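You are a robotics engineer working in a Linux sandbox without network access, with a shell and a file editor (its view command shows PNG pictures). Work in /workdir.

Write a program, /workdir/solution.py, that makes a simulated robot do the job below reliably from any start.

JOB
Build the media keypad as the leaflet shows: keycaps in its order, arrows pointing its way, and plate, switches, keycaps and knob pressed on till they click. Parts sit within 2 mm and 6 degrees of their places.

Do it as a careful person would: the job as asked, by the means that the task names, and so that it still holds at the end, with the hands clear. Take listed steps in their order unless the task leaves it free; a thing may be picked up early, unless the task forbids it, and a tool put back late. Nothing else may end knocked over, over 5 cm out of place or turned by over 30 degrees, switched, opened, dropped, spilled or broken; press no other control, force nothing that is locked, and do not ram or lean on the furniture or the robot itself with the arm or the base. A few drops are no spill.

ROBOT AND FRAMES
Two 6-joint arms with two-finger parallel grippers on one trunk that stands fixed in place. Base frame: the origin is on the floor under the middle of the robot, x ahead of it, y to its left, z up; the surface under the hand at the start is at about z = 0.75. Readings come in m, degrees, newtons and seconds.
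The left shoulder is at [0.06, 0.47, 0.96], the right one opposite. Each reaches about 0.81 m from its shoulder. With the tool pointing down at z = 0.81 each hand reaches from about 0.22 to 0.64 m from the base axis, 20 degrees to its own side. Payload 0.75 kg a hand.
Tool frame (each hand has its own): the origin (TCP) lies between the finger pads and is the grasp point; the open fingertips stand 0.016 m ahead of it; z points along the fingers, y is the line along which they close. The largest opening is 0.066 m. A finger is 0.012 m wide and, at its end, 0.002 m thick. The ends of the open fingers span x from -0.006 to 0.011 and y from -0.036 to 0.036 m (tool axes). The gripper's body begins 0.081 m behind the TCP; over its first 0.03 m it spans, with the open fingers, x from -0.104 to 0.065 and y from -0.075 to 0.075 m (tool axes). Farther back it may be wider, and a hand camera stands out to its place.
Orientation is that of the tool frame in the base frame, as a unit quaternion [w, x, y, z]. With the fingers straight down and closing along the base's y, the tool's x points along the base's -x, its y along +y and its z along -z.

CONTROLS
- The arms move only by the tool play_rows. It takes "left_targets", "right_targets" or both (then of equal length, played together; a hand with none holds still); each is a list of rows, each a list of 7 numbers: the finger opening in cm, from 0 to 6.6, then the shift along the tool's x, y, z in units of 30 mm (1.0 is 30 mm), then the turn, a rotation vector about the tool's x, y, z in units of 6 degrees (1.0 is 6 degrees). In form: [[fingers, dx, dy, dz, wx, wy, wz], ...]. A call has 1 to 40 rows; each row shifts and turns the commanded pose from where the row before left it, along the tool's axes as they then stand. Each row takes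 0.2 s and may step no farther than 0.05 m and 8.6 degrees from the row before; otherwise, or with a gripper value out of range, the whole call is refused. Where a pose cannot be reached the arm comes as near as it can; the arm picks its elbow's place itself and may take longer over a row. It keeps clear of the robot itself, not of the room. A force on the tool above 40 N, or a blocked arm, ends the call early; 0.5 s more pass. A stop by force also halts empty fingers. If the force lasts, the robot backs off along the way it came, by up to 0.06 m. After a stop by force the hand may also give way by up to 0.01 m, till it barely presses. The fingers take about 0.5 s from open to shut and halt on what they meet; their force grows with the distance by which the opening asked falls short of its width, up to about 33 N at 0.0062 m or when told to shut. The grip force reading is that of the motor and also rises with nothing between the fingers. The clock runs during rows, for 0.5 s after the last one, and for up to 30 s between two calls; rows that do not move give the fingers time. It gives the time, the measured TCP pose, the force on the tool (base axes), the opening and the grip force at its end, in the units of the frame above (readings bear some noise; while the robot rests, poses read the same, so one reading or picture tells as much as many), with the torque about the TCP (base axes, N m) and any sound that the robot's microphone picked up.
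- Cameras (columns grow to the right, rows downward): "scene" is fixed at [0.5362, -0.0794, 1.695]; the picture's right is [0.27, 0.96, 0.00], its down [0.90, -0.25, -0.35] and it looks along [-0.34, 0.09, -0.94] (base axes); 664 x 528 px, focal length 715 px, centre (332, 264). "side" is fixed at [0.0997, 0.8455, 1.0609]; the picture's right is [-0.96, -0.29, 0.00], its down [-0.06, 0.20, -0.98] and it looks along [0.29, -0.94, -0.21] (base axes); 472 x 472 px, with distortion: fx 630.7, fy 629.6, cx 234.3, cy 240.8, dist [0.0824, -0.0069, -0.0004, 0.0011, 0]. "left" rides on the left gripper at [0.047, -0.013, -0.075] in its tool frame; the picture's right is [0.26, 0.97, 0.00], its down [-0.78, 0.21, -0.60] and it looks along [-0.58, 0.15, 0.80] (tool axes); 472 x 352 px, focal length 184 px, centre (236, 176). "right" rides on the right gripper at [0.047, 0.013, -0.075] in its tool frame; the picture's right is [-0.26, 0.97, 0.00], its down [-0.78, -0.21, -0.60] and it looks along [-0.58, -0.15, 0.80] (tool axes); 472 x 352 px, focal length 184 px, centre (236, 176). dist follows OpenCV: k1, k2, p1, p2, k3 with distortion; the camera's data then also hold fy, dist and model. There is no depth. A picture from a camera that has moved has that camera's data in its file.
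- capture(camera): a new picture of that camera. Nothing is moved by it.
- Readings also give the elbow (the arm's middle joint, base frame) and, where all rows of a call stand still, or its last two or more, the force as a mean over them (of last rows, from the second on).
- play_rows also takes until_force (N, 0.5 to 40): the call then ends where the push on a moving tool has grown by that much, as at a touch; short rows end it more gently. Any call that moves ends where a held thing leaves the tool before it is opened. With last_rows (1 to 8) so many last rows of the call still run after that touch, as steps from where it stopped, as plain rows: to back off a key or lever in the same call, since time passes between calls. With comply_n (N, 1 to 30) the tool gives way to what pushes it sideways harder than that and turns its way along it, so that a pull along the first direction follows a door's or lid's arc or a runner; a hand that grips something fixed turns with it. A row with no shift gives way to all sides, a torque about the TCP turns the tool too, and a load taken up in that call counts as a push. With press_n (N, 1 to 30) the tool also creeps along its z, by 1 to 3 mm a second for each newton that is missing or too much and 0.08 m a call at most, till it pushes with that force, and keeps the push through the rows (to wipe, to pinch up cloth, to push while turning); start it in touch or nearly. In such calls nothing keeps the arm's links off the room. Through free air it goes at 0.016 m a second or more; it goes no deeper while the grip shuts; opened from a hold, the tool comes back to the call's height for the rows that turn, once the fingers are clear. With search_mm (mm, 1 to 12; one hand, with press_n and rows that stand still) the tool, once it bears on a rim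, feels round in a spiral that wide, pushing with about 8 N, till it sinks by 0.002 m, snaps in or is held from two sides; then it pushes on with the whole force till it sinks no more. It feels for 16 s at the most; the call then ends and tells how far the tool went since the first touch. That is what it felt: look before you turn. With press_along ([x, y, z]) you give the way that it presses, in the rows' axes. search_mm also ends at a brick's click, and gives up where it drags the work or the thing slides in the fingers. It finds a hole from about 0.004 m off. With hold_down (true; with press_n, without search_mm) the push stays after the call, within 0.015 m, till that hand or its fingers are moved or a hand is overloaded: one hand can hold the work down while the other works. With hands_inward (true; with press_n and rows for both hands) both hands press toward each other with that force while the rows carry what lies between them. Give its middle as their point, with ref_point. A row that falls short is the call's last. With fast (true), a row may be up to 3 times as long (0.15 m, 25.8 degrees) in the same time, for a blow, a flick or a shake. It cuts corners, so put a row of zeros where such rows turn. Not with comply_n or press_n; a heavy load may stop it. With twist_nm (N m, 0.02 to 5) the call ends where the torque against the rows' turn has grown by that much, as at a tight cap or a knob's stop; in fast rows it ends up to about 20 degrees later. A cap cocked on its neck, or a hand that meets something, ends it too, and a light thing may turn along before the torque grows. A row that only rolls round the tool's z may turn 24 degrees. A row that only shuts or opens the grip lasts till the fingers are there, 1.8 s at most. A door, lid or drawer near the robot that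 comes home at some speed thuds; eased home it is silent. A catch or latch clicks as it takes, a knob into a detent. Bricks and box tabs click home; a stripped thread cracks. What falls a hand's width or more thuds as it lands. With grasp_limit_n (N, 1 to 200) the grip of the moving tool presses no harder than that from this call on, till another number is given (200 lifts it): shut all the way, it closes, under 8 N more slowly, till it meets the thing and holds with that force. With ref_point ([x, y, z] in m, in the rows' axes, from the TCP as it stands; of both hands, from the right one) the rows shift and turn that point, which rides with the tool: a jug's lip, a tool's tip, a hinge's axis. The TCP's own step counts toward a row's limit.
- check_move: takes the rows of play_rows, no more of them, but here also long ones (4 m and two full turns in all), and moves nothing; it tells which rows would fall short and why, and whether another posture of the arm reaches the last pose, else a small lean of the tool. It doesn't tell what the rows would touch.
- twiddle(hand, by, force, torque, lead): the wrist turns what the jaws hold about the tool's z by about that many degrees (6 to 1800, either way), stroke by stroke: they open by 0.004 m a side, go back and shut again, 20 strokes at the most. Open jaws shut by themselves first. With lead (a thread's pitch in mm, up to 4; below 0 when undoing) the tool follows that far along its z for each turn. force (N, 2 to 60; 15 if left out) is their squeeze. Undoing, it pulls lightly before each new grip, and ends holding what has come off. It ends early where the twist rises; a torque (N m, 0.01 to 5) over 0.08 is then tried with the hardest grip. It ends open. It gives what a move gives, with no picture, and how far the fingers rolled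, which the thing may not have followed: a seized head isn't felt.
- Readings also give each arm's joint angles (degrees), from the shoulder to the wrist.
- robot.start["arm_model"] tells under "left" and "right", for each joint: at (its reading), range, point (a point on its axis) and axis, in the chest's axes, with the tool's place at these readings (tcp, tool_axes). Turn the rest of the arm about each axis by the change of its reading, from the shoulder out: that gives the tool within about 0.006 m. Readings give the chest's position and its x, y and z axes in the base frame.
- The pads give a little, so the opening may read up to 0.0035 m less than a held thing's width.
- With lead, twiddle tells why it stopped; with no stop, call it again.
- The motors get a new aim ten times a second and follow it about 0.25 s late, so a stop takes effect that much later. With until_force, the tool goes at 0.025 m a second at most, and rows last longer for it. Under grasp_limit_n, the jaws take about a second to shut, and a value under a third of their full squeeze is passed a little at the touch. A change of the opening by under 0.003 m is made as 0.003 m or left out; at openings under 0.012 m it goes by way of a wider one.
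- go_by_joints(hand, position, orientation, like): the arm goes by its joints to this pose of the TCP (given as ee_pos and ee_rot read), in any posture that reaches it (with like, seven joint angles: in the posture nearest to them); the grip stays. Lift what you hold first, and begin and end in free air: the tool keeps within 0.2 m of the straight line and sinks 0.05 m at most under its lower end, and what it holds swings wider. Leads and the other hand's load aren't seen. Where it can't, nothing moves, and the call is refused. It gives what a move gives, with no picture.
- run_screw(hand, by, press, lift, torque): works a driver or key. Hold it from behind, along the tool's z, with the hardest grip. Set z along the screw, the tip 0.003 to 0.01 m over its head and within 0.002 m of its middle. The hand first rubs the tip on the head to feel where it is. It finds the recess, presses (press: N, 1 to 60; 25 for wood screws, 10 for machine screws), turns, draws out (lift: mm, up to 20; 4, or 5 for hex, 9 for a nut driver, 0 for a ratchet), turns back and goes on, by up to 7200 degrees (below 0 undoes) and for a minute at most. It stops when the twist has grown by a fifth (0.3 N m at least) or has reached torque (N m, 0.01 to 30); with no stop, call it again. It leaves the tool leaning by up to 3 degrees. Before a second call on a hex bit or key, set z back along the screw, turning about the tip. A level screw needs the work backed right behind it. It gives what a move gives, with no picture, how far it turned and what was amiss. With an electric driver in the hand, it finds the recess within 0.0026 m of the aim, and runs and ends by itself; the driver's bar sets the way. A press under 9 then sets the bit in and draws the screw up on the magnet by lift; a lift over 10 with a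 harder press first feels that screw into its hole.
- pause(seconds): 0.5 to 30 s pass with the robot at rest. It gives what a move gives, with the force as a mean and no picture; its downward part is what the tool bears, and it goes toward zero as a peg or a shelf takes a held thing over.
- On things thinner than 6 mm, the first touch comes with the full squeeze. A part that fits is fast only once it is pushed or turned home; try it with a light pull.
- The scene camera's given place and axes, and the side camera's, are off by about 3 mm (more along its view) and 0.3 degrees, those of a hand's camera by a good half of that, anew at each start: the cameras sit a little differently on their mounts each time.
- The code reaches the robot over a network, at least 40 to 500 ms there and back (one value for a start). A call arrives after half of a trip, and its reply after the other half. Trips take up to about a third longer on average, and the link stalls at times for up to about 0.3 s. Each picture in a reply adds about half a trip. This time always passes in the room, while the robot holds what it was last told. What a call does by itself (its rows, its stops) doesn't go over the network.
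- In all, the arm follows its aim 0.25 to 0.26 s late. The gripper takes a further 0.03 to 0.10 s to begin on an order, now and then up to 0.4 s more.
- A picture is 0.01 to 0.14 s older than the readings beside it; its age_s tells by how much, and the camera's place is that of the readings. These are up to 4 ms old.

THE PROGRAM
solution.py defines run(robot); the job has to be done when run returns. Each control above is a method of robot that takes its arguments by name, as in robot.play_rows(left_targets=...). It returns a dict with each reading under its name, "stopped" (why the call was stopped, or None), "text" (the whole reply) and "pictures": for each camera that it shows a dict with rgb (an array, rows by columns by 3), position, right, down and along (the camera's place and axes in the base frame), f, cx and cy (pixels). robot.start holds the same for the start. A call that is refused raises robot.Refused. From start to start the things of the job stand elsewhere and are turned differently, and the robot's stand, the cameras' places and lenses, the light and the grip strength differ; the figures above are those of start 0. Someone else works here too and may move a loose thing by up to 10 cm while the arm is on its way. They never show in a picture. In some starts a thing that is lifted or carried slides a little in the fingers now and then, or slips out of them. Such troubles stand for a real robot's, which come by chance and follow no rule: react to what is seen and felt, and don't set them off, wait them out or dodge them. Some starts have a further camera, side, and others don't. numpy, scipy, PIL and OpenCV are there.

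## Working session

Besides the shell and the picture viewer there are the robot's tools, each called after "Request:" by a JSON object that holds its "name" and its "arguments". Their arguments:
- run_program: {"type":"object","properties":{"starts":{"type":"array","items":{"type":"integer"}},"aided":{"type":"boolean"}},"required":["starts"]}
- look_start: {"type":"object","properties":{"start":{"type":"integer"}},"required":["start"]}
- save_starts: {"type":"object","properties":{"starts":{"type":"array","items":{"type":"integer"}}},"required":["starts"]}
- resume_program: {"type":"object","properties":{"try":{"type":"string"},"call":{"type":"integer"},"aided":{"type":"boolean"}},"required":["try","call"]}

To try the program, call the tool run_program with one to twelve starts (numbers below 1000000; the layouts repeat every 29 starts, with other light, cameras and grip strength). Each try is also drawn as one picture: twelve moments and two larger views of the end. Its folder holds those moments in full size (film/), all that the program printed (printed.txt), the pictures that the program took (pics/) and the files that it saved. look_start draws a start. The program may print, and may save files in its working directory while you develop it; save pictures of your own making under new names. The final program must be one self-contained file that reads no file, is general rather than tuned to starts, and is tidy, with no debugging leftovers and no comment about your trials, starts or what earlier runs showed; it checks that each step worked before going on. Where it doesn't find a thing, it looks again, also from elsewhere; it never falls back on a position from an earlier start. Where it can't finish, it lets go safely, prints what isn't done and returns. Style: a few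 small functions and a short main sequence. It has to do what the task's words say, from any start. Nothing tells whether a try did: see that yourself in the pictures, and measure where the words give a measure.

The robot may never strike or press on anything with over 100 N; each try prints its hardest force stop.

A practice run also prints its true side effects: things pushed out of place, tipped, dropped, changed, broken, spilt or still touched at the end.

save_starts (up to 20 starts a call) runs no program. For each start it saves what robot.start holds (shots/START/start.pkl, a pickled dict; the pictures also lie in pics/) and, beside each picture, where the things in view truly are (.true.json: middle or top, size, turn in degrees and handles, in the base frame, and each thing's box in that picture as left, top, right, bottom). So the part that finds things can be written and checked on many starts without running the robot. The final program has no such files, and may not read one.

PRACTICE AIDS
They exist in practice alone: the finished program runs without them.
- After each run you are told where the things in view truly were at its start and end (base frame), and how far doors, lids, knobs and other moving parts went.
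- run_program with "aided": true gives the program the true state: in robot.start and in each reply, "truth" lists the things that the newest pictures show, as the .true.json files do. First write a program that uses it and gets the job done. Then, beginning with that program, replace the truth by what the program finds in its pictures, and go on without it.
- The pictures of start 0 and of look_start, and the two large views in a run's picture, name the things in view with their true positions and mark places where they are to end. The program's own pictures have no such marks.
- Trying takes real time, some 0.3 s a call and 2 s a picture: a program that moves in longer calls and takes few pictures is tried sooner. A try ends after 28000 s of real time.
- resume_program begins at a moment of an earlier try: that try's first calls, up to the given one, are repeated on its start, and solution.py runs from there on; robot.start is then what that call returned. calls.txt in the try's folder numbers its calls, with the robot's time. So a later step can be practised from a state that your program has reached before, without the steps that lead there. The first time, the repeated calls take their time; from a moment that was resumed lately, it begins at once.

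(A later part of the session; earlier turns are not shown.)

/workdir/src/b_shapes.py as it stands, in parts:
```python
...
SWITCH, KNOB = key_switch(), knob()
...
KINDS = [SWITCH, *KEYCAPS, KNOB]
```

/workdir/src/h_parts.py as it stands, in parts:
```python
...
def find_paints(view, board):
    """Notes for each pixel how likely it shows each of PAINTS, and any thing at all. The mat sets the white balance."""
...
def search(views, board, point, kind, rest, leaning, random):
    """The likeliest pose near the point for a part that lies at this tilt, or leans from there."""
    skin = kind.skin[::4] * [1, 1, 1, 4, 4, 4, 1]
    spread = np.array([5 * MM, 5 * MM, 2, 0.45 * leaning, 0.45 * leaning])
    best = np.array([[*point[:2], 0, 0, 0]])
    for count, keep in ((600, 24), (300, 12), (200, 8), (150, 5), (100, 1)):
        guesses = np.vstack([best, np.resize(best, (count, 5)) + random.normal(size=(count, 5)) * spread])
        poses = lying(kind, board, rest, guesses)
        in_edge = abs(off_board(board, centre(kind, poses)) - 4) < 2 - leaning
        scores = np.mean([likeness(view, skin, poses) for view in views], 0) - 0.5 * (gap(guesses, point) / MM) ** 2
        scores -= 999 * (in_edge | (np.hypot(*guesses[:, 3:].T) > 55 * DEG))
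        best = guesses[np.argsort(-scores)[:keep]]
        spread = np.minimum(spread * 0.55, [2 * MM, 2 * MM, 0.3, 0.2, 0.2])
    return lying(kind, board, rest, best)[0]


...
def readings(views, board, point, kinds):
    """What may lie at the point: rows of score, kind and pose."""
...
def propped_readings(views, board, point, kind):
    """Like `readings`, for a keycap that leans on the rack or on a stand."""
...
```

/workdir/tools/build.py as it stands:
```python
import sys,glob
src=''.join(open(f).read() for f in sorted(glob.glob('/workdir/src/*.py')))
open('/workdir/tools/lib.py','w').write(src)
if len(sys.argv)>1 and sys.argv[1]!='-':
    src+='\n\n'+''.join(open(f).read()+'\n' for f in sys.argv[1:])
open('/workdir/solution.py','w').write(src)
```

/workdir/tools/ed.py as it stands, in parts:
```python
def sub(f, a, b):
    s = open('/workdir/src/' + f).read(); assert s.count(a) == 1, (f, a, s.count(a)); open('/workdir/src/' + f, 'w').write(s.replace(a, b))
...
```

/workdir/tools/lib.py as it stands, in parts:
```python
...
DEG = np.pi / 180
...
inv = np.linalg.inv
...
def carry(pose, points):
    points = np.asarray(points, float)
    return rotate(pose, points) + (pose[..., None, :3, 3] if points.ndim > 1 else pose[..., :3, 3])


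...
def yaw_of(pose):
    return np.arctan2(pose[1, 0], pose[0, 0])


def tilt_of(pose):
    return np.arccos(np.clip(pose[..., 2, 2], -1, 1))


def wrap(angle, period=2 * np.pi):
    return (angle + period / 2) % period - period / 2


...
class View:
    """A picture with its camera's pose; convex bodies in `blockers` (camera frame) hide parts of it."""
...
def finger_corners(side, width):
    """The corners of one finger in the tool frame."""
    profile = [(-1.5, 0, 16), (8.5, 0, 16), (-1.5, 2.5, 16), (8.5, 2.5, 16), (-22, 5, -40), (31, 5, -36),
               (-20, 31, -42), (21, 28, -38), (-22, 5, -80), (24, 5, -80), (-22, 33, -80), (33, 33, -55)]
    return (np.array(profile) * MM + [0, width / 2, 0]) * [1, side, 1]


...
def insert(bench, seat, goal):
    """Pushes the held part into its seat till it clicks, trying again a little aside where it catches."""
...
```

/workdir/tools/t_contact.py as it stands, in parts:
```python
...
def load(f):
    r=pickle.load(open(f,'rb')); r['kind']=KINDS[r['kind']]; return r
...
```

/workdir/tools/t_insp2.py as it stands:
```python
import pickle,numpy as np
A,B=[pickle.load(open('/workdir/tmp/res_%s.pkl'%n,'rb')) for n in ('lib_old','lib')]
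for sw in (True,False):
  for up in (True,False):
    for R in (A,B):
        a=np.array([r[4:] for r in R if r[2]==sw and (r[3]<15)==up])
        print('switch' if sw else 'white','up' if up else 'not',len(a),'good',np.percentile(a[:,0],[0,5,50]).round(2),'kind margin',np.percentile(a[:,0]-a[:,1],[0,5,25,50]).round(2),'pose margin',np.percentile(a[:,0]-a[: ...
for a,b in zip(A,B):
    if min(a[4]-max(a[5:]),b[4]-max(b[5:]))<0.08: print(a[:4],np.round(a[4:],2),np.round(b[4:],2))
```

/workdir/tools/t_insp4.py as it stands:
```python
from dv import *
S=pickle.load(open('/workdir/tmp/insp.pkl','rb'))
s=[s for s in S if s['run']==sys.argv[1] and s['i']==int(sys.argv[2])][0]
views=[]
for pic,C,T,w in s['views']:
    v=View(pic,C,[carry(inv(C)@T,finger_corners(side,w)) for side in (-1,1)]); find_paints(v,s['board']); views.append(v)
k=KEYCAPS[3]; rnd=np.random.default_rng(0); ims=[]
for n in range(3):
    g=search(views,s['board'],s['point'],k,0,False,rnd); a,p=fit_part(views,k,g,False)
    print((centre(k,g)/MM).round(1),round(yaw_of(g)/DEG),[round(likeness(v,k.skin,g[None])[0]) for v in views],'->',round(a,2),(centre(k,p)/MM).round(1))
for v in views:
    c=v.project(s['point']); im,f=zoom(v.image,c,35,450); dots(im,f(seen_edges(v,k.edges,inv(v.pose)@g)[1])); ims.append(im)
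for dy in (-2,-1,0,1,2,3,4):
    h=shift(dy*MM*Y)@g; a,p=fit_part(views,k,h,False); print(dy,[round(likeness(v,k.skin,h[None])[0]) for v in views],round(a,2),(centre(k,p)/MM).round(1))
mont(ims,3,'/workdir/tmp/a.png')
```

View /workdir/tmp/a.png

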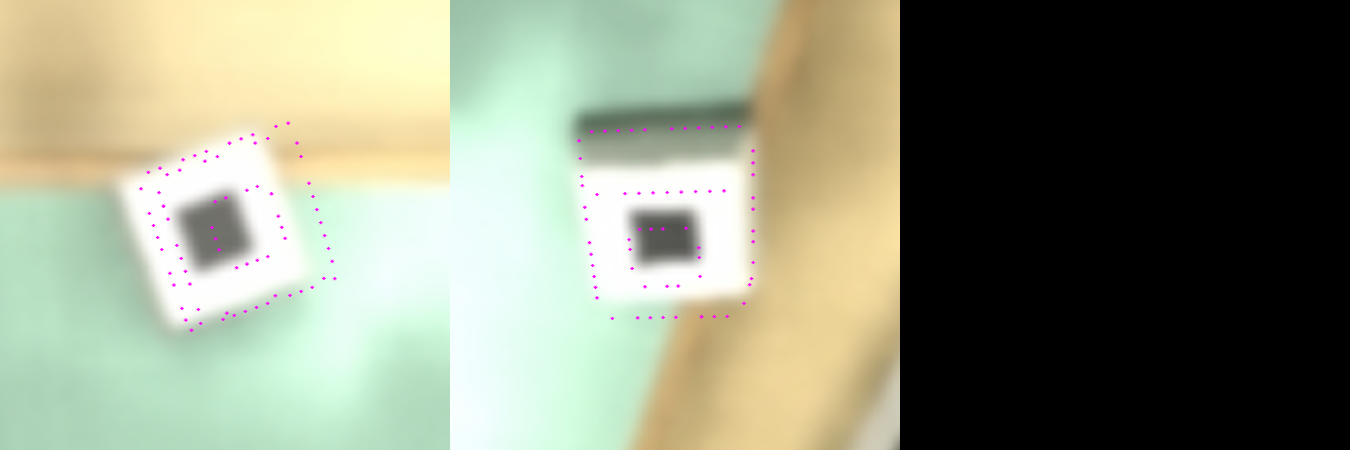

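```bash
cd /workdir/tools; python3 - <<'E'
from ed import *
sub('h_parts.py','skin = kind.skin[::4] * [1, 1, 1, 4, 4, 4, 1]','skin = kind.skin[::5] * [1, 1, 1, 5, 5, 5, 1]')
E
python3 build.py ../exp/trace.py; python3 t_insp4.py 067_start348 27 | head -3
sed -e "s/^keep=.*/keep=[s for n,s in enumerate(S) if 'switch' not in s['truth']['name'] and ((s['truth'].get('tilt') or 0)>15 or n%5==0)]/" -e "s/insp.pkl/insp_b.pkl/" -e '/^for s in keep/,$d' mk_insp.py > mk_insp_b.py; python3 mk_insp_b.py
cat > t_insp_b.py <<'E'
import sys,pickle,importlib,numpy as np
sys.path.insert(0,'/workdir/tmp')
L=importlib.import_module(sys.argv[1]); globals().update({k:v for k,v in vars(L).items() if not k.startswith('__')})
S=pickle.load(open('/workdir/tmp/insp_b.pkl','rb')); out=[]
for s in S:
    views=[]
    for pic,C,T,w in s['views']:
        v=View(pic,C,[carry(inv(C)@T,finger_corners(side,w)) for side in (-1,1)]); find_paints(v,s['board']); views.append(v)
    true=[k for k in KINDS if k.name[:3]==s['said'][:3]]
    if not true: continue
    true=true[0]
    r=readings(views,s['board'],s['point'],[true]); tilt=s['truth'].get('tilt') or 0
    if true is not KNOB: r+=propped_readings(views,s['board'],s['point'],true)
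    good=max([a for a,k,p in r if abs(tilt_of(p)/DEG-tilt)<20],default=0); same=max([a for a,k,p in r if abs(tilt_of(p)/DEG-tilt)>=20],default=0)
    best=max(r,key=lambda x:x[0]) if r else None
    out.append((s['run'],s['i'],true.name,tilt,good,same,wrap(yaw_of(best[2])/DEG-s['truth']['yaw'],360/true.turns) if best and tilt<15 else 0))
pickle.dump(out,open('/workdir/tmp/resb_%s.pkl'%sys.argv[1],'wb'))
E
timeout 500 python3 t_insp.py lib; python3 t_insp2.py
```

```text
[439.1  17.4 765.5] 110 [255, 174] -> 0.8 [439.   17.9 765.5]
[439.2  17.6 765.5] 23 [262, 163] -> 0.81 [439.   18.  765.5]
[439.2  17.4 765.5] -71 [258, 172] -> 0.81 [439.   18.  765.5]
1000
228 0
switch up 57 good [0.53 0.58 0.81] kind margin [0.24 0.33 0.42 0.49] pose margin [0.31 0.39 0.47 0.53]
switch up 57 good [0.57 0.64 0.84] kind margin [0.29 0.41 0.47 0.5 ] pose margin [0.31 0.4  0.5  0.57]
switch not 33 good [0.35 0.43 0.58] kind margin [0.03 0.09 0.2  0.25] pose margin [0.05 0.08 0.15 0.25]
switch not 33 good [0.41 0.46 0.58] kind margin [-0.    0.09  0.15  0.22] pose margin [0.06 0.11 0.16 0.23]
white up 82 good [0.43 0.84 1.07] kind margin [-0.19  0.11  0.25  0.34] pose margin [-0.07  0.31  0.4   0.49]
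white up 82 good [0.81 0.88 1.09] kind margin [0.36 0.42 0.48 0.57] pose margin [0.3  0.37 0.45 0.51]
white not 8 good [0.42 0.49 0.86] kind margin [0.04 0.09 0.29 0.34] pose margin [-0.08 -0.02  0.21  0.29]
white not 8 good [0.39 0.49 0.86] kind margin [-0.11 -0.    0.28  0.32] pose margin [-0.1  -0.02  0.2   0.26]
('060_start308', 90, False, 107) [0.42 0.38 0.5 ] [0.39 0.5  0.5 ]
('060_start310', 11, True, 73) [0.35 0.28 0.21] [0.49 0.34 0.22]
('060_start325', 15, True, 104) [0.57 0.31 0.51] [0.57 0.41 0.51]
('067_start348', 27, False, 0) [0.43 0.63 0.5 ] [0.81 0.45 0.51]
('067_start349', 11, True, 146) [0.57 0.54 0.52] [0.56 0.56 0.4 ]
```

```bash
cd /workdir/tools; (timeout 570 python3 t_insp_b.py lib_old & timeout 570 python3 t_insp_b.py lib; wait); cat > t_insp2b.py <<'E'
import pickle,numpy as np
A,B=[pickle.load(open('/workdir/tmp/resb_%s.pkl'%n,'rb')) for n in ('lib_old','lib')]
for name in sorted({r[2] for r in A}):
  for up in (True,False):
    for R in (A,B):
        a=np.array([r[4:] for r in R if r[2]==name and (r[3]<15)==up])
        if len(a): print(name,'up' if up else 'not',len(a),'good',np.percentile(a[:,0],[0,5,50]).round(2),'pose margin',np.percentile(a[:,0]-a[:,1],[0,5,25,50]).round(2),'yaw',abs(a[:,2]).max().round())
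for a,b in zip(A,B):
    if min(a[4]-a[5],b[4]-b[5])<0.05: print(a[:4],np.round(a[4:],2),np.round(b[4:],2))
E
python3 t_insp2b.py
```

```text
blue keycap up 12 good [1.06 1.11 1.34] pose margin [0.21 0.34 0.48 0.54] yaw 1.0
blue keycap up 12 good [1.15 1.2  1.36] pose margin [0.47 0.47 0.51 0.54] yaw 1.0
blue keycap not 10 good [0.55 0.7  1.03] pose margin [-0.12 -0.02  0.23  0.3 ] yaw 0.0
blue keycap not 10 good [0.88 0.89 1.03] pose margin [0.06 0.12 0.21 0.29] yaw 0.0
green keycap up 13 good [1.02 1.18 1.33] pose margin [0.2  0.33 0.5  0.52] yaw 1.0
green keycap up 13 good [1.19 1.25 1.33] pose margin [0.37 0.39 0.5  0.51] yaw 1.0
green keycap not 32 good [0.78 0.83 0.92] pose margin [0.02 0.04 0.14 0.16] yaw 0.0
green keycap not 32 good [0.81 0.82 0.92] pose margin [0.01 0.03 0.08 0.12] yaw 0.0
knob up 10 good [0.71 0.84 1.09] pose margin [0.29 0.32 0.38 0.41] yaw 7.0
knob up 10 good [0.74 0.85 1.08] pose margin [0.29 0.31 0.37 0.41] yaw 7.0
knob not 41 good [0.81 0.86 0.94] pose margin [0.08 0.18 0.23 0.27] yaw 0.0
knob not 41 good [0.68 0.83 0.95] pose margin [0.01 0.15 0.22 0.26] yaw 0.0
red keycap up 17 good [0.58 1.06 1.26] pose margin [0.1  0.39 0.5  0.53] yaw 1.0
red keycap up 17 good [0.53 1.05 1.25] pose margin [-0.02  0.35  0.5   0.51] yaw 5.0
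red keycap not 19 good [0.67 0.73 0.89] pose margin [0.08 0.16 0.21 0.23] yaw 0.0
red keycap not 19 good [0.67 0.73 0.9 ] pose margin [0.08 0.09 0.19 0.23] yaw 0.0
white keycap up 15 good [0.93 1.   1.1 ] pose margin [0.44 0.46 0.51 0.54] yaw 1.0
white keycap up 15 good [0.93 1.   1.11] pose margin [0.43 0.46 0.48 0.53] yaw 1.0
white keycap not 14 good [0.62 0.66 0.75] pose margin [0.09 0.11 0.14 0.25] yaw 0.0
white keycap not 14 good [0.65 0.67 0.75] pose margin [0.09 0.09 0.13 0.22] yaw 0.0
yellow keycap up 14 good [0.87 1.01 1.17] pose margin [0.16 0.28 0.42 0.48] yaw 1.0
yellow keycap up 14 good [1.04 1.08 1.18] pose margin [0.34 0.35 0.41 0.47] yaw 1.0
yellow keycap not 31 good [0.66 0.73 0.88] pose margin [0.09 0.09 0.12 0.2 ] yaw 0.0
yellow keycap not 31 good [0.66 0.73 0.88] pose margin [0.08 0.08 0.1  0.21] yaw 0.0
('060_start302', 151, 'green keycap', 180) [0.83 0.72 0.  ] [0.82 0.81 0.  ]
('060_start302', 277, 'red keycap', 0) [0.58 0.48 0.28] [ 0.53  0.55 -4.93]
('060_start302', 283, 'green keycap', 180) [0.88 0.85 0.  ] [0.88 0.86 0.  ]
('060_start302', 341, 'green keycap', 180) [0.87 0.66 0.  ] [0.87 0.84 0.  ]
('060_start318', 56, 'green keycap', 138) [0.87 0.85 0.  ] [0.86 0.83 0.  ]
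('063_start24', 314, 'knob', 90) [0.87 0.64 0.  ] [0.68 0.67 0.  ]
('063_start332', 63, 'blue keycap', 44) [0.55 0.66 0.  ] [0.88 0.67 0.  ]
```

```bash
cd /workdir/tools; cat > t_widths2.py <<'E'
import glob,pickle,collections,numpy as np
W=[]
for d in sorted(glob.glob('/workdir/runs/06[0-9]_start*')):
    try: P=pickle.load(open(d+'/pics.pkl','rb'))
    except Exception: continue
    W+=[round(p[4]*1000,1) for p in P if p[0] in('insert','has_entered','lay_down','lower','tip_off')]
c=collections.Counter(W); print(sorted(c.items()))
E
python3 t_widths2.py
```

```text
[(10.7, 3), (10.8, 15), (10.9, 2), (12.6, 2), (13.0, 6), (13.1, 1), (13.2, 16), (13.3, 28), (13.4, 5), (13.5, 14), (13.6, 18), (13.7, 20), (13.8, 20), (13.9, 34), (14.0, 7), (14.1, 15), (14.2, 20), (14.3, 38), (14.4, 230), (14.5, 29), (14.6, 23), (14.8, 2), (15.1, 2), (15.3, 2), (15.5, 1), (16.0, 1), (16.2, 1), (16.7, 2), (16.8, 16), (16.9, 138), (17.0, 121), (17.1, 86), (17.2, 30), (19.2, 1), (19.4, 6), (19.5, 12), (19.6, 12), (19.7, 1), (19.8, 2), (19.9, 4), (20.0, 3), (20.1, 5), (20.2, 6), (20.3, 2), (20.5, 5), (20.6, 6), (20.7, 3), (20.8, 12), (20.9, 6), (21.0, 1), (38.6, 1), (38.7, 19), (38.8, 21), (38.9, 20), (45.1, 2), (45.2, 8), (45.3, 5), (45.4, 38), (45.5, 16), (45.6, 19), (45.7, 17), (45.8, 36), (46.0, 7)]
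```

```bash
cd /workdir; python3 tools/build.py exp/trace.py
```

```text
(no output)
```

Request:
{"name": "run_program", "arguments": {"starts": [352,353,354,355,357,358,359,360,361,362,363,365], "aided": true}}

```text
start 352: the program ran to its end; ended at 1470 s after 925 calls; force stops 0; side effects: none; picture: runs/068_start352/film.png
truly, at the start (base frame, m): keypad case middle [0.408, 0.062, 0.774], turned 32.0 degrees; keypad circuit board middle [0.425, 0.269, 0.779], turned -88.0 degrees; switch plate middle [0.335, 0.265, 0.771], turned -88.0 degrees; key switch middle [0.289, -0.067, 0.768], turned 174.0 degrees; key switch middle [0.312, -0.191, 0.768], turned 168.0 degrees; key switch middle [0.481, -0.1, 0.768], turned 12.0 degrees; key switch middle [0.49, -0.211, 0.768], turned -9.0 degrees; key switch middle [0.498, -0.144, 0.768], turned -90.0 degrees; keycap middle [0.435, -0.038, 0.765], turned 72.0 degrees; keycap middle [0.376, -0.053, 0.765], turned -61.0 degrees; keycap middle [0.417, -0.102, 0.765], turned 46.0 degrees; keycap middle [0.443, -0.247, 0.754], turned 8.0 degrees; keycap middle [0.492, -0.061, 0.765], turned 30.0 degrees; knurled knob middle [0.37, -0.243, 0.76], turned 1.0 degrees; project board middle [0.387, 0.072, 0.759], turned -88.0 degrees; leaflet middle [0.618, 0.06, 0.883], turned -90.0 degrees
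truly, at the end (base frame, m): keypad case middle [0.405, 0.066, 0.774], turned 32.0 degrees; keypad circuit board middle [0.405, 0.066, 0.79], turned -148.0 degrees; switch plate middle [0.405, 0.066, 0.784], turned -148.0 degrees; key switch middle [0.418, 0.074, 0.789], turned 122.0 degrees; key switch middle [0.386, 0.054, 0.789], turned 121.0 degrees; key switch middle [0.451, 0.094, 0.789], turned -58.0 degrees; key switch middle [0.435, 0.084, 0.789], turned -58.0 degrees; key switch middle [0.402, 0.064, 0.789], turned 32.0 degrees; keycap middle [0.451, 0.094, 0.797], turned -149.0 degrees; keycap middle [0.435, 0.084, 0.797], turned -148.0 degrees; keycap middle [0.418, 0.074, 0.797], turned -149.0 degrees; keycap middle [0.402, 0.064, 0.797], turned -58.0 degrees; keycap middle [0.386, 0.054, 0.797], turned 32.0 degrees; knurled knob middle [0.36, 0.039, 0.796], turned 146.0 degrees; ruler middle [0.311, 0.572, 0.751], turned -93.0 degrees; steel parts dish middle [0.43, 0.46, 0.771], turned 0.0 degrees
end #925

start 353: the program ran to its end; ended at 834 s after 547 calls; force stops 0; side effects: none; picture: runs/068_start353/film.png
truly, at the start (base frame, m): keypad case middle [0.48, 0.098, 0.774], turned 157.0 degrees; keypad circuit board middle [0.535, 0.305, 0.779], turned -90.0 degrees; switch plate middle [0.445, 0.305, 0.771], turned -90.0 degrees; key switch middle [0.402, -0.136, 0.768], turned 61.0 degrees; key switch middle [0.572, -0.202, 0.757], turned 43.0 degrees; key switch middle [0.391, -0.028, 0.768], turned 148.0 degrees; key switch middle [0.588, -0.054, 0.768], turned 33.0 degrees; key switch middle [0.586, 0.071, 0.768], turned -84.0 degrees; keycap middle [0.5, -0.12, 0.765], turned -90.0 degrees; keycap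 middle [0.474, -0.01, 0.765], turned 151.0 degrees; keycap middle [0.391, -0.065, 0.765], turned -109.0 degrees; keycap middle [0.484, -0.169, 0.765], turned 69.0 degrees; keycap middle [0.574, -0.011, 0.765], turned -173.0 degrees; knurled knob middle [0.512, -0.056, 0.769], turned 2.0 degrees; project board middle [0.49, 0.11, 0.759], turned -90.0 degrees; precision screwdriver middle [0.723, -0.172, 0.756], turned -6.0 degrees
truly, at the end (base frame, m): keypad case middle [0.457, 0.143, 0.774], turned -134.0 degrees; keypad circuit board middle [0.457, 0.144, 0.79], turned 46.0 degrees; switch plate middle [0.445, 0.306, 0.771], turned -89.0 degrees; key switch middle [0.402, -0.136, 0.768], turned 61.0 degrees; key switch middle [0.572, -0.202, 0.757], turned 43.0 degrees; key switch middle [0.391, -0.028, 0.768], turned 148.0 degrees; key switch middle [0.588, -0.054, 0.768], turned 33.0 degrees; key switch middle [0.586, 0.071, 0.768], turned -84.0 degrees; keycap middle [0.5, -0.12, 0.765], turned -90.0 degrees; keycap middle [0.477, -0.024, 0.765], turned 154.0 degrees; keycap middle [0.391, -0.065, 0.765], turned -109.0 degrees; keycap middle [0.484, -0.169, 0.765], turned 69.0 degrees; keycap middle [0.574, -0.011, 0.765], turned -173.0 degrees; knurled knob middle [0.512, -0.056, 0.769], turned 2.0 degrees; ruler middle [0.395, 0.623, 0.751], turned -89.0 degrees; steel parts dish middle [0.53, 0.51, 0.771], turned 0.0 degrees
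#153 the circuit board is not in the left hand as it should be
#230 the circuit board does not lie on its pins
#295 the circuit board does not lie on its pins
#335 the plate does not lie on its pins
#376 the circuit board is no longer where it was
#409 the circuit board is no longer where it was
#445 the plate is no longer where it was
#539 the circuit board does not lie on its pins
Stopped, as the circuit board does not lie on its pins. Not done: the plate, switch 1, switch 2, switch 3, switch 4, switch 5, the blue keycap, the green keycap, the yellow keycap, the white keycap, the red keycap, the knob
end #547

start 354: the program ran to its end; ended at 1165 s after 793 calls; force stops 0; side effects: none; picture: runs/068_start354/film.png
truly, at the start (base frame, m): keypad case middle [0.361, 0.129, 0.774], turned 174.0 degrees; keypad circuit board middle [0.385, 0.255, 0.779], turned -90.0 degrees; switch plate middle [0.295, 0.255, 0.771], turned -90.0 degrees; key switch middle [0.238, -0.094, 0.768], turned -22.0 degrees; key switch middle [0.213, -0.158, 0.757], turned -7.0 degrees; key switch middle [0.239, 0.018, 0.768], turned -154.0 degrees; key switch middle [0.437, -0.187, 0.768], turned -46.0 degrees; key switch middle [0.262, -0.198, 0.768], turned -73.0 degrees; keycap middle [0.387, -0.221, 0.765], turned 140.0 degrees; keycap middle [0.442, -0.065, 0.765], turned 162.0 degrees; keycap middle [0.311, -0.091, 0.765], turned 66.0 degrees; keycap middle [0.303, 0.027, 0.765], turned 156.0 degrees; keycap middle [0.344, 0.029, 0.765], turned -78.0 degrees; knurled knob middle [0.407, -0.044, 0.769], turned 93.0 degrees; project board middle [0.34, 0.06, 0.759], turned -90.0 degrees; leaflet middle [0.568, 0.06, 0.883], turned -90.0 degrees
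truly, at the end (base frame, m): keypad case middle [0.359, 0.131, 0.774], turned 174.0 degrees; keypad circuit board middle [0.359, 0.132, 0.79], turned 174.0 degrees; switch plate middle [0.359, 0.131, 0.784], turned 174.0 degrees; key switch middle [0.337, 0.134, 0.789], turned 84.0 degrees; key switch middle [0.356, 0.132, 0.789], turned -6.0 degrees; key switch middle [0.394, 0.128, 0.789], turned -6.0 degrees; key switch middle [0.375, 0.13, 0.789], turned -96.0 degrees; keycap middle [0.413, 0.126, 0.797], turned 175.0 degrees; keycap middle [0.394, 0.128, 0.797], turned 173.0 degrees; keycap middle [0.375, 0.13, 0.797], turned 173.0 degrees; keycap middle [0.356, 0.132, 0.797], turned -6.0 degrees; keycap middle [0.337, 0.134, 0.797], turned 84.0 degrees; knurled knob middle [0.307, 0.137, 0.796], turned -138.0 degrees; ruler middle [0.242, 0.589, 0.751], turned -91.0 degrees; steel parts dish middle [0.372, 0.449, 0.771], turned 1.0 degrees; small battery middle [0.529, 0.438, 0.759], turned -78.0 degrees
end #793

start 355: the program ran to its end; ended at 1331 s after 951 calls; force stops 0; side effects: none; picture: runs/068_start355/film.png
truly, at the start (base frame, m): keypad case middle [0.435, 0.08, 0.774], turned 15.0 degrees; keypad circuit board middle [0.485, 0.255, 0.779], turned -90.0 degrees; switch plate middle [0.395, 0.255, 0.771], turned -90.0 degrees; key switch middle [0.483, 0.008, 0.768], turned 9.0 degrees; key switch middle [0.429, -0.207, 0.768], turned 143.0 degrees; key switch middle [0.476, -0.167, 0.768], turned 74.0 degrees; key switch middle [0.511, -0.041, 0.768], turned 164.0 degrees; key switch middle [0.42, -0.014, 0.768], turned 117.0 degrees; keycap middle [0.56, -0.099, 0.754], turned 0.0 degrees; keycap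 middle [0.46, -0.103, 0.765], turned -54.0 degrees; keycap middle [0.532, 0.009, 0.765], turned 21.0 degrees; keycap middle [0.497, -0.265, 0.754], turned -58.0 degrees; keycap middle [0.343, -0.085, 0.765], turned 69.0 degrees; knurled knob middle [0.385, -0.221, 0.769], turned 117.0 degrees; project board middle [0.44, 0.06, 0.759], turned -90.0 degrees; precision screwdriver middle [0.673, -0.221, 0.756], turned -6.0 degrees
truly, at the end (base frame, m): keypad case middle [0.408, 0.093, 0.774], turned -136.0 degrees; keypad circuit board middle [0.408, 0.093, 0.79], turned -136.0 degrees; switch plate middle [0.408, 0.093, 0.784], turned -136.0 degrees; key switch middle [0.434, 0.117, 0.789], turned -46.0 degrees; key switch middle [0.392, 0.077, 0.789], turned 44.0 degrees; key switch middle [0.406, 0.09, 0.789], turned 133.0 degrees; key switch middle [0.42, 0.104, 0.789], turned 44.0 degrees; key switch middle [0.447, 0.13, 0.789], turned 44.0 degrees; keycap middle [0.447, 0.13, 0.797], turned -137.0 degrees; keycap middle [0.434, 0.117, 0.797], turned -136.0 degrees; keycap middle [0.42, 0.104, 0.797], turned -136.0 degrees; keycap middle [0.406, 0.09, 0.797], turned 134.0 degrees; keycap middle [0.392, 0.077, 0.797], turned 134.0 degrees; knurled knob middle [0.371, 0.057, 0.796], turned 173.0 degrees; ruler middle [0.357, 0.577, 0.751], turned -89.0 degrees; steel parts dish middle [0.471, 0.446, 0.771], turned 0.0 degrees
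end #951

start 357: the program ran to its end; ended at 1037 s after 773 calls; force stops 0; side effects: none; picture: runs/068_start357/film.png
truly, at the start (base frame, m): keypad case middle [0.341, 0.114, 0.774], turned -21.0 degrees; keypad circuit board middle [0.377, 0.261, 0.779], turned -88.0 degrees; switch plate middle [0.287, 0.258, 0.771], turned -88.0 degrees; key switch middle [0.245, -0.011, 0.768], turned -48.0 degrees; key switch middle [0.348, 0.035, 0.768], turned 113.0 degrees; key switch middle [0.261, -0.062, 0.768], turned 54.0 degrees; key switch middle [0.319, -0.064, 0.768], turned 90.0 degrees; key switch middle [0.329, -0.245, 0.757], turned 7.0 degrees; keycap middle [0.322, -0.149, 0.765], turned -165.0 degrees; keycap middle [0.376, -0.202, 0.765], turned -101.0 degrees; keycap middle [0.362, -0.237, 0.761], turned 22.0 degrees; keycap middle [0.433, -0.22, 0.765], turned 176.0 degrees; keycap middle [0.439, 0.039, 0.765], turned -54.0 degrees; knurled knob middle [0.301, 0.005, 0.769], turned -46.0 degrees; project board middle [0.338, 0.064, 0.759], turned -88.0 degrees; leaflet middle [0.568, 0.06, 0.883], turned -90.0 degrees
truly, at the end (base frame, m): keypad case middle [0.34, 0.116, 0.774], turned -21.0 degrees; keypad circuit board middle [0.34, 0.117, 0.79], turned -21.0 degrees; switch plate middle [0.34, 0.116, 0.784], turned -21.0 degrees; key switch middle [0.29, 0.136, 0.789], turned -111.0 degrees; key switch middle [0.343, 0.115, 0.789], turned -111.0 degrees; key switch middle [0.361, 0.108, 0.789], turned -112.0 degrees; key switch middle [0.308, 0.129, 0.789], turned -22.0 degrees; key switch middle [0.326, 0.122, 0.789], turned -21.0 degrees; keycap middle [0.29, 0.136, 0.797], turned -21.0 degrees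; keycap middle [0.308, 0.129, 0.797], turned -21.0 degrees; keycap middle [0.326, 0.122, 0.797], turned -21.0 degrees; keycap middle [0.343, 0.115, 0.797], turned 159.0 degrees; keycap middle [0.361, 0.108, 0.797], turned 69.0 degrees; knurled knob middle [0.389, 0.098, 0.796], turned -131.0 degrees; ruler middle [0.239, 0.564, 0.751], turned -90.0 degrees; steel parts dish middle [0.38, 0.46, 0.771], turned 0.0 degrees
#661 the white keycap is not in the left hand as it should be
end #773

start 358: the program ran to its end; ended at 3614 s after 1952 calls; force stops 4, the hardest at 43 N; side effects: none; picture: runs/068_start358/film.png
truly, at the start (base frame, m): keypad case middle [0.32, 0.224, 0.774], turned -5.0 degrees; keypad circuit board middle [0.385, 0.405, 0.779], turned -90.0 degrees; switch plate middle [0.295, 0.405, 0.771], turned -90.0 degrees; key switch middle [0.205, 0.303, 0.757], turned 154.0 degrees; key switch middle [0.42, 0.113, 0.768], turned 42.0 degrees; key switch middle [0.371, -0.063, 0.768], turned -171.0 degrees; key switch middle [0.32, 0.022, 0.768], turned 154.0 degrees; key switch middle [0.412, 0.012, 0.768], turned 44.0 degrees; keycap middle [0.344, 0.107, 0.765], turned -144.0 degrees; keycap middle [0.299, 0.168, 0.765], turned 63.0 degrees; keycap middle [0.336, -0.065, 0.765], turned 21.0 degrees; keycap middle [0.209, -0.053, 0.754], turned 170.0 degrees; keycap middle [0.432, 0.075, 0.765], turned 110.0 degrees; knurled knob middle [0.353, 0.152, 0.769], turned -95.0 degrees; project board middle [0.34, 0.21, 0.759], turned -90.0 degrees; steel parts dish middle [0.38, 0.61, 0.771], turned 0.0 degrees
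truly, at the end (base frame, m): keypad case middle [0.322, 0.225, 0.774], turned -4.0 degrees; keypad circuit board middle [0.322, 0.225, 0.79], turned -4.0 degrees; switch plate middle [0.322, 0.225, 0.784], turned -4.0 degrees; key switch middle [0.205, 0.303, 0.757], turned 154.0 degrees; key switch middle [0.287, 0.228, 0.789], turned 175.0 degrees; key switch middle [0.325, 0.225, 0.789], turned 86.0 degrees; key switch middle [0.306, 0.226, 0.789], turned -4.0 degrees; key switch middle [0.268, 0.229, 0.789], turned -5.0 degrees; keycap middle [0.344, 0.107, 0.765], turned -144.0 degrees; keycap middle [0.299, 0.168, 0.765], turned 63.0 degrees; keycap middle [0.336, -0.065, 0.765], turned 21.0 degrees; keycap middle [0.209, -0.053, 0.754], turned 170.0 degrees; keycap middle [0.432, 0.075, 0.765], turned 110.0 degrees; knurled knob middle [0.353, 0.152, 0.769], turned -95.0 degrees; ruler middle [0.253, 0.691, 0.751], turned -90.0 degrees; steel parts dish middle [0.38, 0.61, 0.771], turned 0.0 degrees
#486 a switch is missing
#698 a switch is missing
#930 a switch is missing
#1128 a switch is missing
#1319 a switch is missing
#1532 a switch is missing
#1724 a switch is missing
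#1944 a switch is missing
Stopped, as a switch is missing. Not done: switch 5, the blue keycap, the green keycap, the yellow keycap, the white keycap, the red keycap, the knob
end #1952

start 359: the program ran to its end; ended at 1305 s after 796 calls; force stops 0; side effects: none; picture: runs/068_start359/film.png
truly, at the start (base frame, m): keypad case middle [0.395, 0.11, 0.774], turned -90.0 degrees; keypad circuit board middle [0.385, 0.305, 0.779], turned -90.0 degrees; switch plate middle [0.295, 0.305, 0.771], turned -90.0 degrees; key switch middle [0.381, 0.001, 0.768], turned 171.0 degrees; key switch middle [0.345, -0.117, 0.768], turned -145.0 degrees; key switch middle [0.376, -0.158, 0.768], turned 86.0 degrees; key switch middle [0.237, -0.083, 0.768], turned 12.0 degrees; key switch middle [0.28, -0.198, 0.758], turned 12.0 degrees; keycap middle [0.307, 0.051, 0.765], turned -9.0 degrees; keycap middle [0.443, 0.02, 0.765], turned 129.0 degrees; keycap middle [0.461, 0.087, 0.754], turned -179.0 degrees; keycap middle [0.243, 0.072, 0.765], turned -136.0 degrees; keycap middle [0.328, -0.174, 0.765], turned 126.0 degrees; knurled knob middle [0.433, -0.101, 0.769], turned -124.0 degrees; project board middle [0.34, 0.11, 0.759], turned -90.0 degrees; leaflet middle [0.568, 0.11, 0.883], turned -90.0 degrees
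truly, at the end (base frame, m): keypad case middle [0.393, 0.111, 0.774], turned -89.0 degrees; keypad circuit board middle [0.393, 0.111, 0.79], turned 91.0 degrees; switch plate middle [0.393, 0.111, 0.784], turned 91.0 degrees; key switch middle [0.394, 0.076, 0.789], turned -180.0 degrees; key switch middle [0.393, 0.114, 0.789], turned 0.0 degrees; key switch middle [0.393, 0.133, 0.789], turned 90.0 degrees; key switch middle [0.394, 0.095, 0.789], turned -89.0 degrees; key switch middle [0.394, 0.057, 0.789], turned 91.0 degrees; keycap middle [0.394, 0.057, 0.797], turned 92.0 degrees; keycap middle [0.394, 0.076, 0.797], turned 92.0 degrees; keycap middle [0.394, 0.095, 0.797], turned 91.0 degrees; keycap middle [0.393, 0.114, 0.797], turned -90.0 degrees; keycap middle [0.393, 0.133, 0.797], turned 91.0 degrees; knurled knob middle [0.392, 0.163, 0.796], turned -21.0 degrees; steel parts dish middle [0.371, 0.501, 0.771], turned -1.0 degrees; ruler middle [0.248, 0.588, 0.751], turned -91.0 degrees
#498 the green keycap has turned in the fingers
end #796

start 360: the program ran to its end; ended at 1203 s after 808 calls; force stops 0; side effects: none; picture: runs/068_start360/film.png
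truly, at the start (base frame, m): keypad case middle [0.445, 0.11, 0.774], turned -90.0 degrees; keypad circuit board middle [0.435, 0.305, 0.779], turned -90.0 degrees; switch plate middle [0.345, 0.305, 0.771], turned -90.0 degrees; key switch middle [0.372, -0.022, 0.768], turned -100.0 degrees; key switch middle [0.371, -0.141, 0.768], turned 45.0 degrees; key switch middle [0.446, -0.178, 0.768], turned 33.0 degrees; key switch middle [0.488, -0.099, 0.768], turned -137.0 degrees; key switch middle [0.379, 0.039, 0.768], turned -69.0 degrees; keycap middle [0.397, 0.074, 0.765], turned -74.0 degrees; keycap middle [0.511, 0.037, 0.754], turned 91.0 degrees; keycap middle [0.316, -0.164, 0.765], turned -2.0 degrees; keycap middle [0.461, 0.001, 0.765], turned -90.0 degrees; keycap middle [0.31, 0.083, 0.765], turned -105.0 degrees; knurled knob middle [0.265, -0.082, 0.76], turned 73.0 degrees; project board middle [0.39, 0.11, 0.759], turned -90.0 degrees; precision screwdriver middle [0.623, -0.172, 0.756], turned -6.0 degrees
truly, at the end (base frame, m): keypad case middle [0.408, 0.136, 0.774], turned 16.0 degrees; keypad circuit board middle [0.407, 0.136, 0.79], turned -164.0 degrees; switch plate middle [0.408, 0.136, 0.784], turned -164.0 degrees; key switch middle [0.441, 0.145, 0.789], turned 16.0 degrees; key switch middle [0.423, 0.14, 0.789], turned -74.0 degrees; key switch middle [0.386, 0.13, 0.789], turned -164.0 degrees; key switch middle [0.405, 0.135, 0.789], turned 15.0 degrees; key switch middle [0.46, 0.15, 0.789], turned 15.0 degrees; keycap middle [0.46, 0.15, 0.797], turned -165.0 degrees; keycap middle [0.441, 0.145, 0.797], turned -165.0 degrees; keycap middle [0.423, 0.14, 0.797], turned -164.0 degrees; keycap middle [0.405, 0.135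, 0.797], turned -165.0 degrees; keycap middle [0.386, 0.13, 0.797], turned 105.0 degrees; knurled knob middle [0.357, 0.122, 0.796], turned -159.0 degrees; ruler middle [0.301, 0.602, 0.751], turned -93.0 degrees; steel parts dish middle [0.423, 0.497, 0.771], turned -3.0 degrees
end #808

start 361: the program ran to its end; ended at 1353 s after 862 calls; force stops 0; side effects: none; picture: runs/068_start361/film.png
truly, at the start (base frame, m): keypad case middle [0.391, 0.101, 0.774], turned -7.0 degrees; keypad circuit board middle [0.435, 0.255, 0.779], turned -90.0 degrees; switch plate middle [0.345, 0.255, 0.771], turned -90.0 degrees; key switch middle [0.411, -0.063, 0.768], turned -60.0 degrees; key switch middle [0.313, -0.076, 0.769], turned -88.0 degrees; key switch middle [0.44, -0.194, 0.768], turned 46.0 degrees; key switch middle [0.362, -0.022, 0.768], turned -172.0 degrees; key switch middle [0.304, -0.152, 0.768], turned 115.0 degrees; keycap middle [0.414, -0.24, 0.762], turned -156.0 degrees; keycap middle [0.295, -0.02, 0.765], turned 36.0 degrees; keycap middle [0.387, -0.172, 0.765], turned 69.0 degrees; keycap middle [0.3, -0.109, 0.765], turned 105.0 degrees; keycap middle [0.292, -0.205, 0.765], turned -72.0 degrees; knurled knob middle [0.347, -0.213, 0.769], turned 106.0 degrees; project board middle [0.39, 0.06, 0.759], turned -90.0 degrees; leaflet middle [0.618, 0.06, 0.883], turned -90.0 degrees
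truly, at the end (base frame, m): keypad case middle [0.391, 0.103, 0.774], turned -7.0 degrees; keypad circuit board middle [0.391, 0.103, 0.79], turned 173.0 degrees; switch plate middle [0.391, 0.103, 0.784], turned 173.0 degrees; key switch middle [0.369, 0.106, 0.789], turned 83.0 degrees; key switch middle [0.388, 0.103, 0.789], turned 83.0 degrees; key switch middle [0.426, 0.099, 0.789], turned 173.0 degrees; key switch middle [0.445, 0.097, 0.789], turned 84.0 degrees; key switch middle [0.407, 0.101, 0.789], turned -7.0 degrees; keycap middle [0.445, 0.097, 0.797], turned 174.0 degrees; keycap middle [0.426, 0.099, 0.797], turned 173.0 degrees; keycap middle [0.407, 0.101, 0.797], turned 173.0 degrees; keycap middle [0.388, 0.103, 0.797], turned -96.0 degrees; keycap middle [0.369, 0.106, 0.797], turned -7.0 degrees; knurled knob middle [0.339, 0.11, 0.796], turned -117.0 degrees; ruler middle [0.308, 0.564, 0.751], turned -93.0 degrees; steel parts dish middle [0.43, 0.46, 0.771], turned 0.0 degrees
end #862

start 362: the program ran to its end; ended at 1646 s after 1025 calls; force stops 1, the hardest at 45 N; side effects: none; picture: runs/068_start362/film.png
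truly, at the start (base frame, m): keypad case middle [0.267, 0.228, 0.774], turned 89.0 degrees; keypad circuit board middle [0.385, 0.405, 0.779], turned -90.0 degrees; switch plate middle [0.295, 0.405, 0.771], turned -90.0 degrees; key switch middle [0.315, -0.035, 0.768], turned 6.0 degrees; key switch middle [0.422, 0.007, 0.768], turned -104.0 degrees; key switch middle [0.459, 0.072, 0.757], turned -99.0 degrees; key switch middle [0.343, -0.083, 0.768], turned -35.0 degrees; key switch middle [0.22, 0.01, 0.758], turned 115.0 degrees; keycap middle [0.286, -0.114, 0.754], turned -90.0 degrees; keycap middle [0.313, 0.02, 0.765], turned 168.0 degrees; keycap middle [0.244, -0.046, 0.765], turned -13.0 degrees; keycap middle [0.438, -0.063, 0.765], turned 152.0 degrees; keycap middle [0.379, -0.077, 0.765], turned 63.0 degrees; knurled knob middle [0.365, -0.009, 0.769], turned 141.0 degrees; project board middle [0.34, 0.21, 0.759], turned -90.0 degrees; leaflet middle [0.568, 0.21, 0.883], turned -90.0 degrees
truly, at the end (base frame, m): keypad case middle [0.265, 0.231, 0.774], turned 89.0 degrees; keypad circuit board middle [0.265, 0.231, 0.79], turned -91.0 degrees; switch plate middle [0.265, 0.231, 0.784], turned -91.0 degrees; key switch middle [0.265, 0.228, 0.789], turned -1.0 degrees; key switch middle [0.266, 0.266, 0.789], turned -1.0 degrees; key switch middle [0.266, 0.285, 0.789], turned -2.0 degrees; key switch middle [0.266, 0.247, 0.789], turned 0.0 degrees; keycap middle [0.266, 0.285, 0.797], turned -91.0 degrees; keycap middle [0.266, 0.266, 0.797], turned -90.0 degrees; keycap middle [0.266, 0.247, 0.797], turned -91.0 degrees; keycap middle [0.265, 0.228, 0.797], turned -90.0 degrees; keycap middle [0.265, 0.209, 0.797], turned 90.0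 degrees; knurled knob middle [0.264, 0.179, 0.796], turned 158.0 degrees; steel parts dish middle [0.38, 0.61, 0.771], turned 0.0 degrees; ruler middle [0.251, 0.696, 0.751], turned -90.0 degrees; power resistor middle [0.324, 0.8, 0.758], turned -84.0 degrees
#856 the right arm was stopped: stopped in row 6 (right hand): the held thing left the tool; the commanded pose is now the measured one
end #1025

start 363: the program ran to its end; ended at 964 s after 712 calls; force stops 0; side effects: none; picture: runs/068_start363/film.png
truly, at the start (base frame, m): keypad case middle [0.382, 0.248, 0.774], turned 168.0 degrees; keypad circuit board middle [0.435, 0.405, 0.779], turned -90.0 degrees; switch plate middle [0.345, 0.405, 0.771], turned -90.0 degrees; key switch middle [0.304, -0.057, 0.768], turned 123.0 degrees; key switch middle [0.297, 0.087, 0.768], turned -36.0 degrees; key switch middle [0.514, 0.181, 0.757], turned 57.0 degrees; key switch middle [0.358, -0.11, 0.757], turned 10.0 degrees; key switch middle [0.358, 0.017, 0.768], turned -174.0 degrees; keycap middle [0.299, 0.175, 0.765], turned 139.0 degrees; keycap middle [0.491, 0.108, 0.765], turned 97.0 degrees; keycap middle [0.419, 0.118, 0.765], turned -67.0 degrees; keycap middle [0.418, 0.081, 0.765], turned -87.0 degrees; keycap middle [0.432, 0.032, 0.765], turned 171.0 degrees; knurled knob middle [0.461, -0.066, 0.769], turned -177.0 degrees; project board middle [0.39, 0.21, 0.759], turned -90.0 degrees; leaflet middle [0.618, 0.21, 0.883], turned -90.0 degrees
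truly, at the end (base frame, m): keypad case middle [0.375, 0.252, 0.774], turned 168.0 degrees; keypad circuit board middle [0.375, 0.252, 0.79], turned -12.0 degrees; switch plate middle [0.375, 0.252, 0.784], turned -12.0 degrees; key switch middle [0.341, 0.259, 0.789], turned 78.0 degrees; key switch middle [0.378, 0.251, 0.789], turned -101.0 degrees; key switch middle [0.36, 0.255, 0.789], turned -12.0 degrees; key switch middle [0.322, 0.263, 0.789], turned 168.0 degrees; key switch middle [0.397, 0.247, 0.789], turned -12.0 degrees; keycap middle [0.322, 0.263, 0.797], turned -10.0 degrees; keycap middle [0.341, 0.259, 0.797], turned -12.0 degrees; keycap middle [0.36, 0.255, 0.797], turned -12.0 degrees; keycap middle [0.378, 0.251, 0.797], turned 168.0 degrees; keycap middle [0.397, 0.247, 0.797], turned -12.0 degrees; knurled knob middle [0.426, 0.242, 0.796], turned 8.0 degrees; steel parts dish middle [0.43, 0.61, 0.771], turned 0.0 degrees; ruler middle [0.288, 0.702, 0.751], turned -89.0 degrees
#190 the left arm was stopped: stopped in row 8 (left hand): the held thing left the tool; the commanded pose is now the measured one
end #712

start 365: the program ran to its end; ended at 1329 s after 838 calls; force stops 0; side effects: none; picture: runs/068_start365/film.png
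truly, at the start (base frame, m): keypad case middle [0.376, 0.121, 0.774], turned 5.0 degrees; keypad circuit board middle [0.423, 0.26, 0.779], turned -89.0 degrees; switch plate middle [0.333, 0.258, 0.771], turned -89.0 degrees; key switch middle [0.3, -0.131, 0.768], turned -90.0 degrees; key switch middle [0.473, 0.032, 0.768], turned 35.0 degrees; key switch middle [0.313, 0.035, 0.768], turned -15.0 degrees; key switch middle [0.374, -0.013, 0.768], turned 18.0 degrees; key switch middle [0.319, -0.215, 0.768], turned 14.0 degrees; keycap middle [0.386, -0.224, 0.765], turned 72.0 degrees; keycap middle [0.505, -0.196, 0.754], turned -169.0 degrees; keycap middle [0.441, -0.255, 0.754], turned -160.0 degrees; keycap middle [0.428, 0.025, 0.765], turned 16.0 degrees; keycap middle [0.473, -0.225, 0.765], turned -16.0 degrees; knurled knob middle [0.506, -0.11, 0.76], turned -88.0 degrees; project board middle [0.382, 0.064, 0.759], turned -89.0 degrees; precision screwdriver middle [0.623, -0.221, 0.756], turned -6.0 degrees
truly, at the end (base frame, m): keypad case middle [0.375, 0.125, 0.774], turned 5.0 degrees; keypad circuit board middle [0.375, 0.125, 0.79], turned -175.0 degrees; switch plate middle [0.375, 0.125, 0.784], turned -174.0 degrees; key switch middle [0.372, 0.124, 0.789], turned -84.0 degrees; key switch middle [0.429, 0.13, 0.789], turned -85.0 degrees; key switch middle [0.391, 0.126, 0.789], turned 95.0 degrees; key switch middle [0.41, 0.128, 0.789], turned -174.0 degrees; key switch middle [0.353, 0.123, 0.789], turned -174.0 degrees; keycap middle [0.429, 0.13, 0.797], turned -174.0 degrees; keycap middle [0.41, 0.128, 0.797], turned -175.0 degrees; keycap middle [0.391, 0.126, 0.797], turned -175.0 degrees; keycap middle [0.372,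 0.124, 0.797], turned -84.0 degrees; keycap middle [0.353, 0.123, 0.797], turned -174.0 degrees; knurled knob middle [0.323, 0.12, 0.796], turned -87.0 degrees; ruler middle [0.29, 0.562, 0.751], turned -91.0 degrees; steel parts dish middle [0.44, 0.454, 0.771], turned 2.0 degrees
end #838
```

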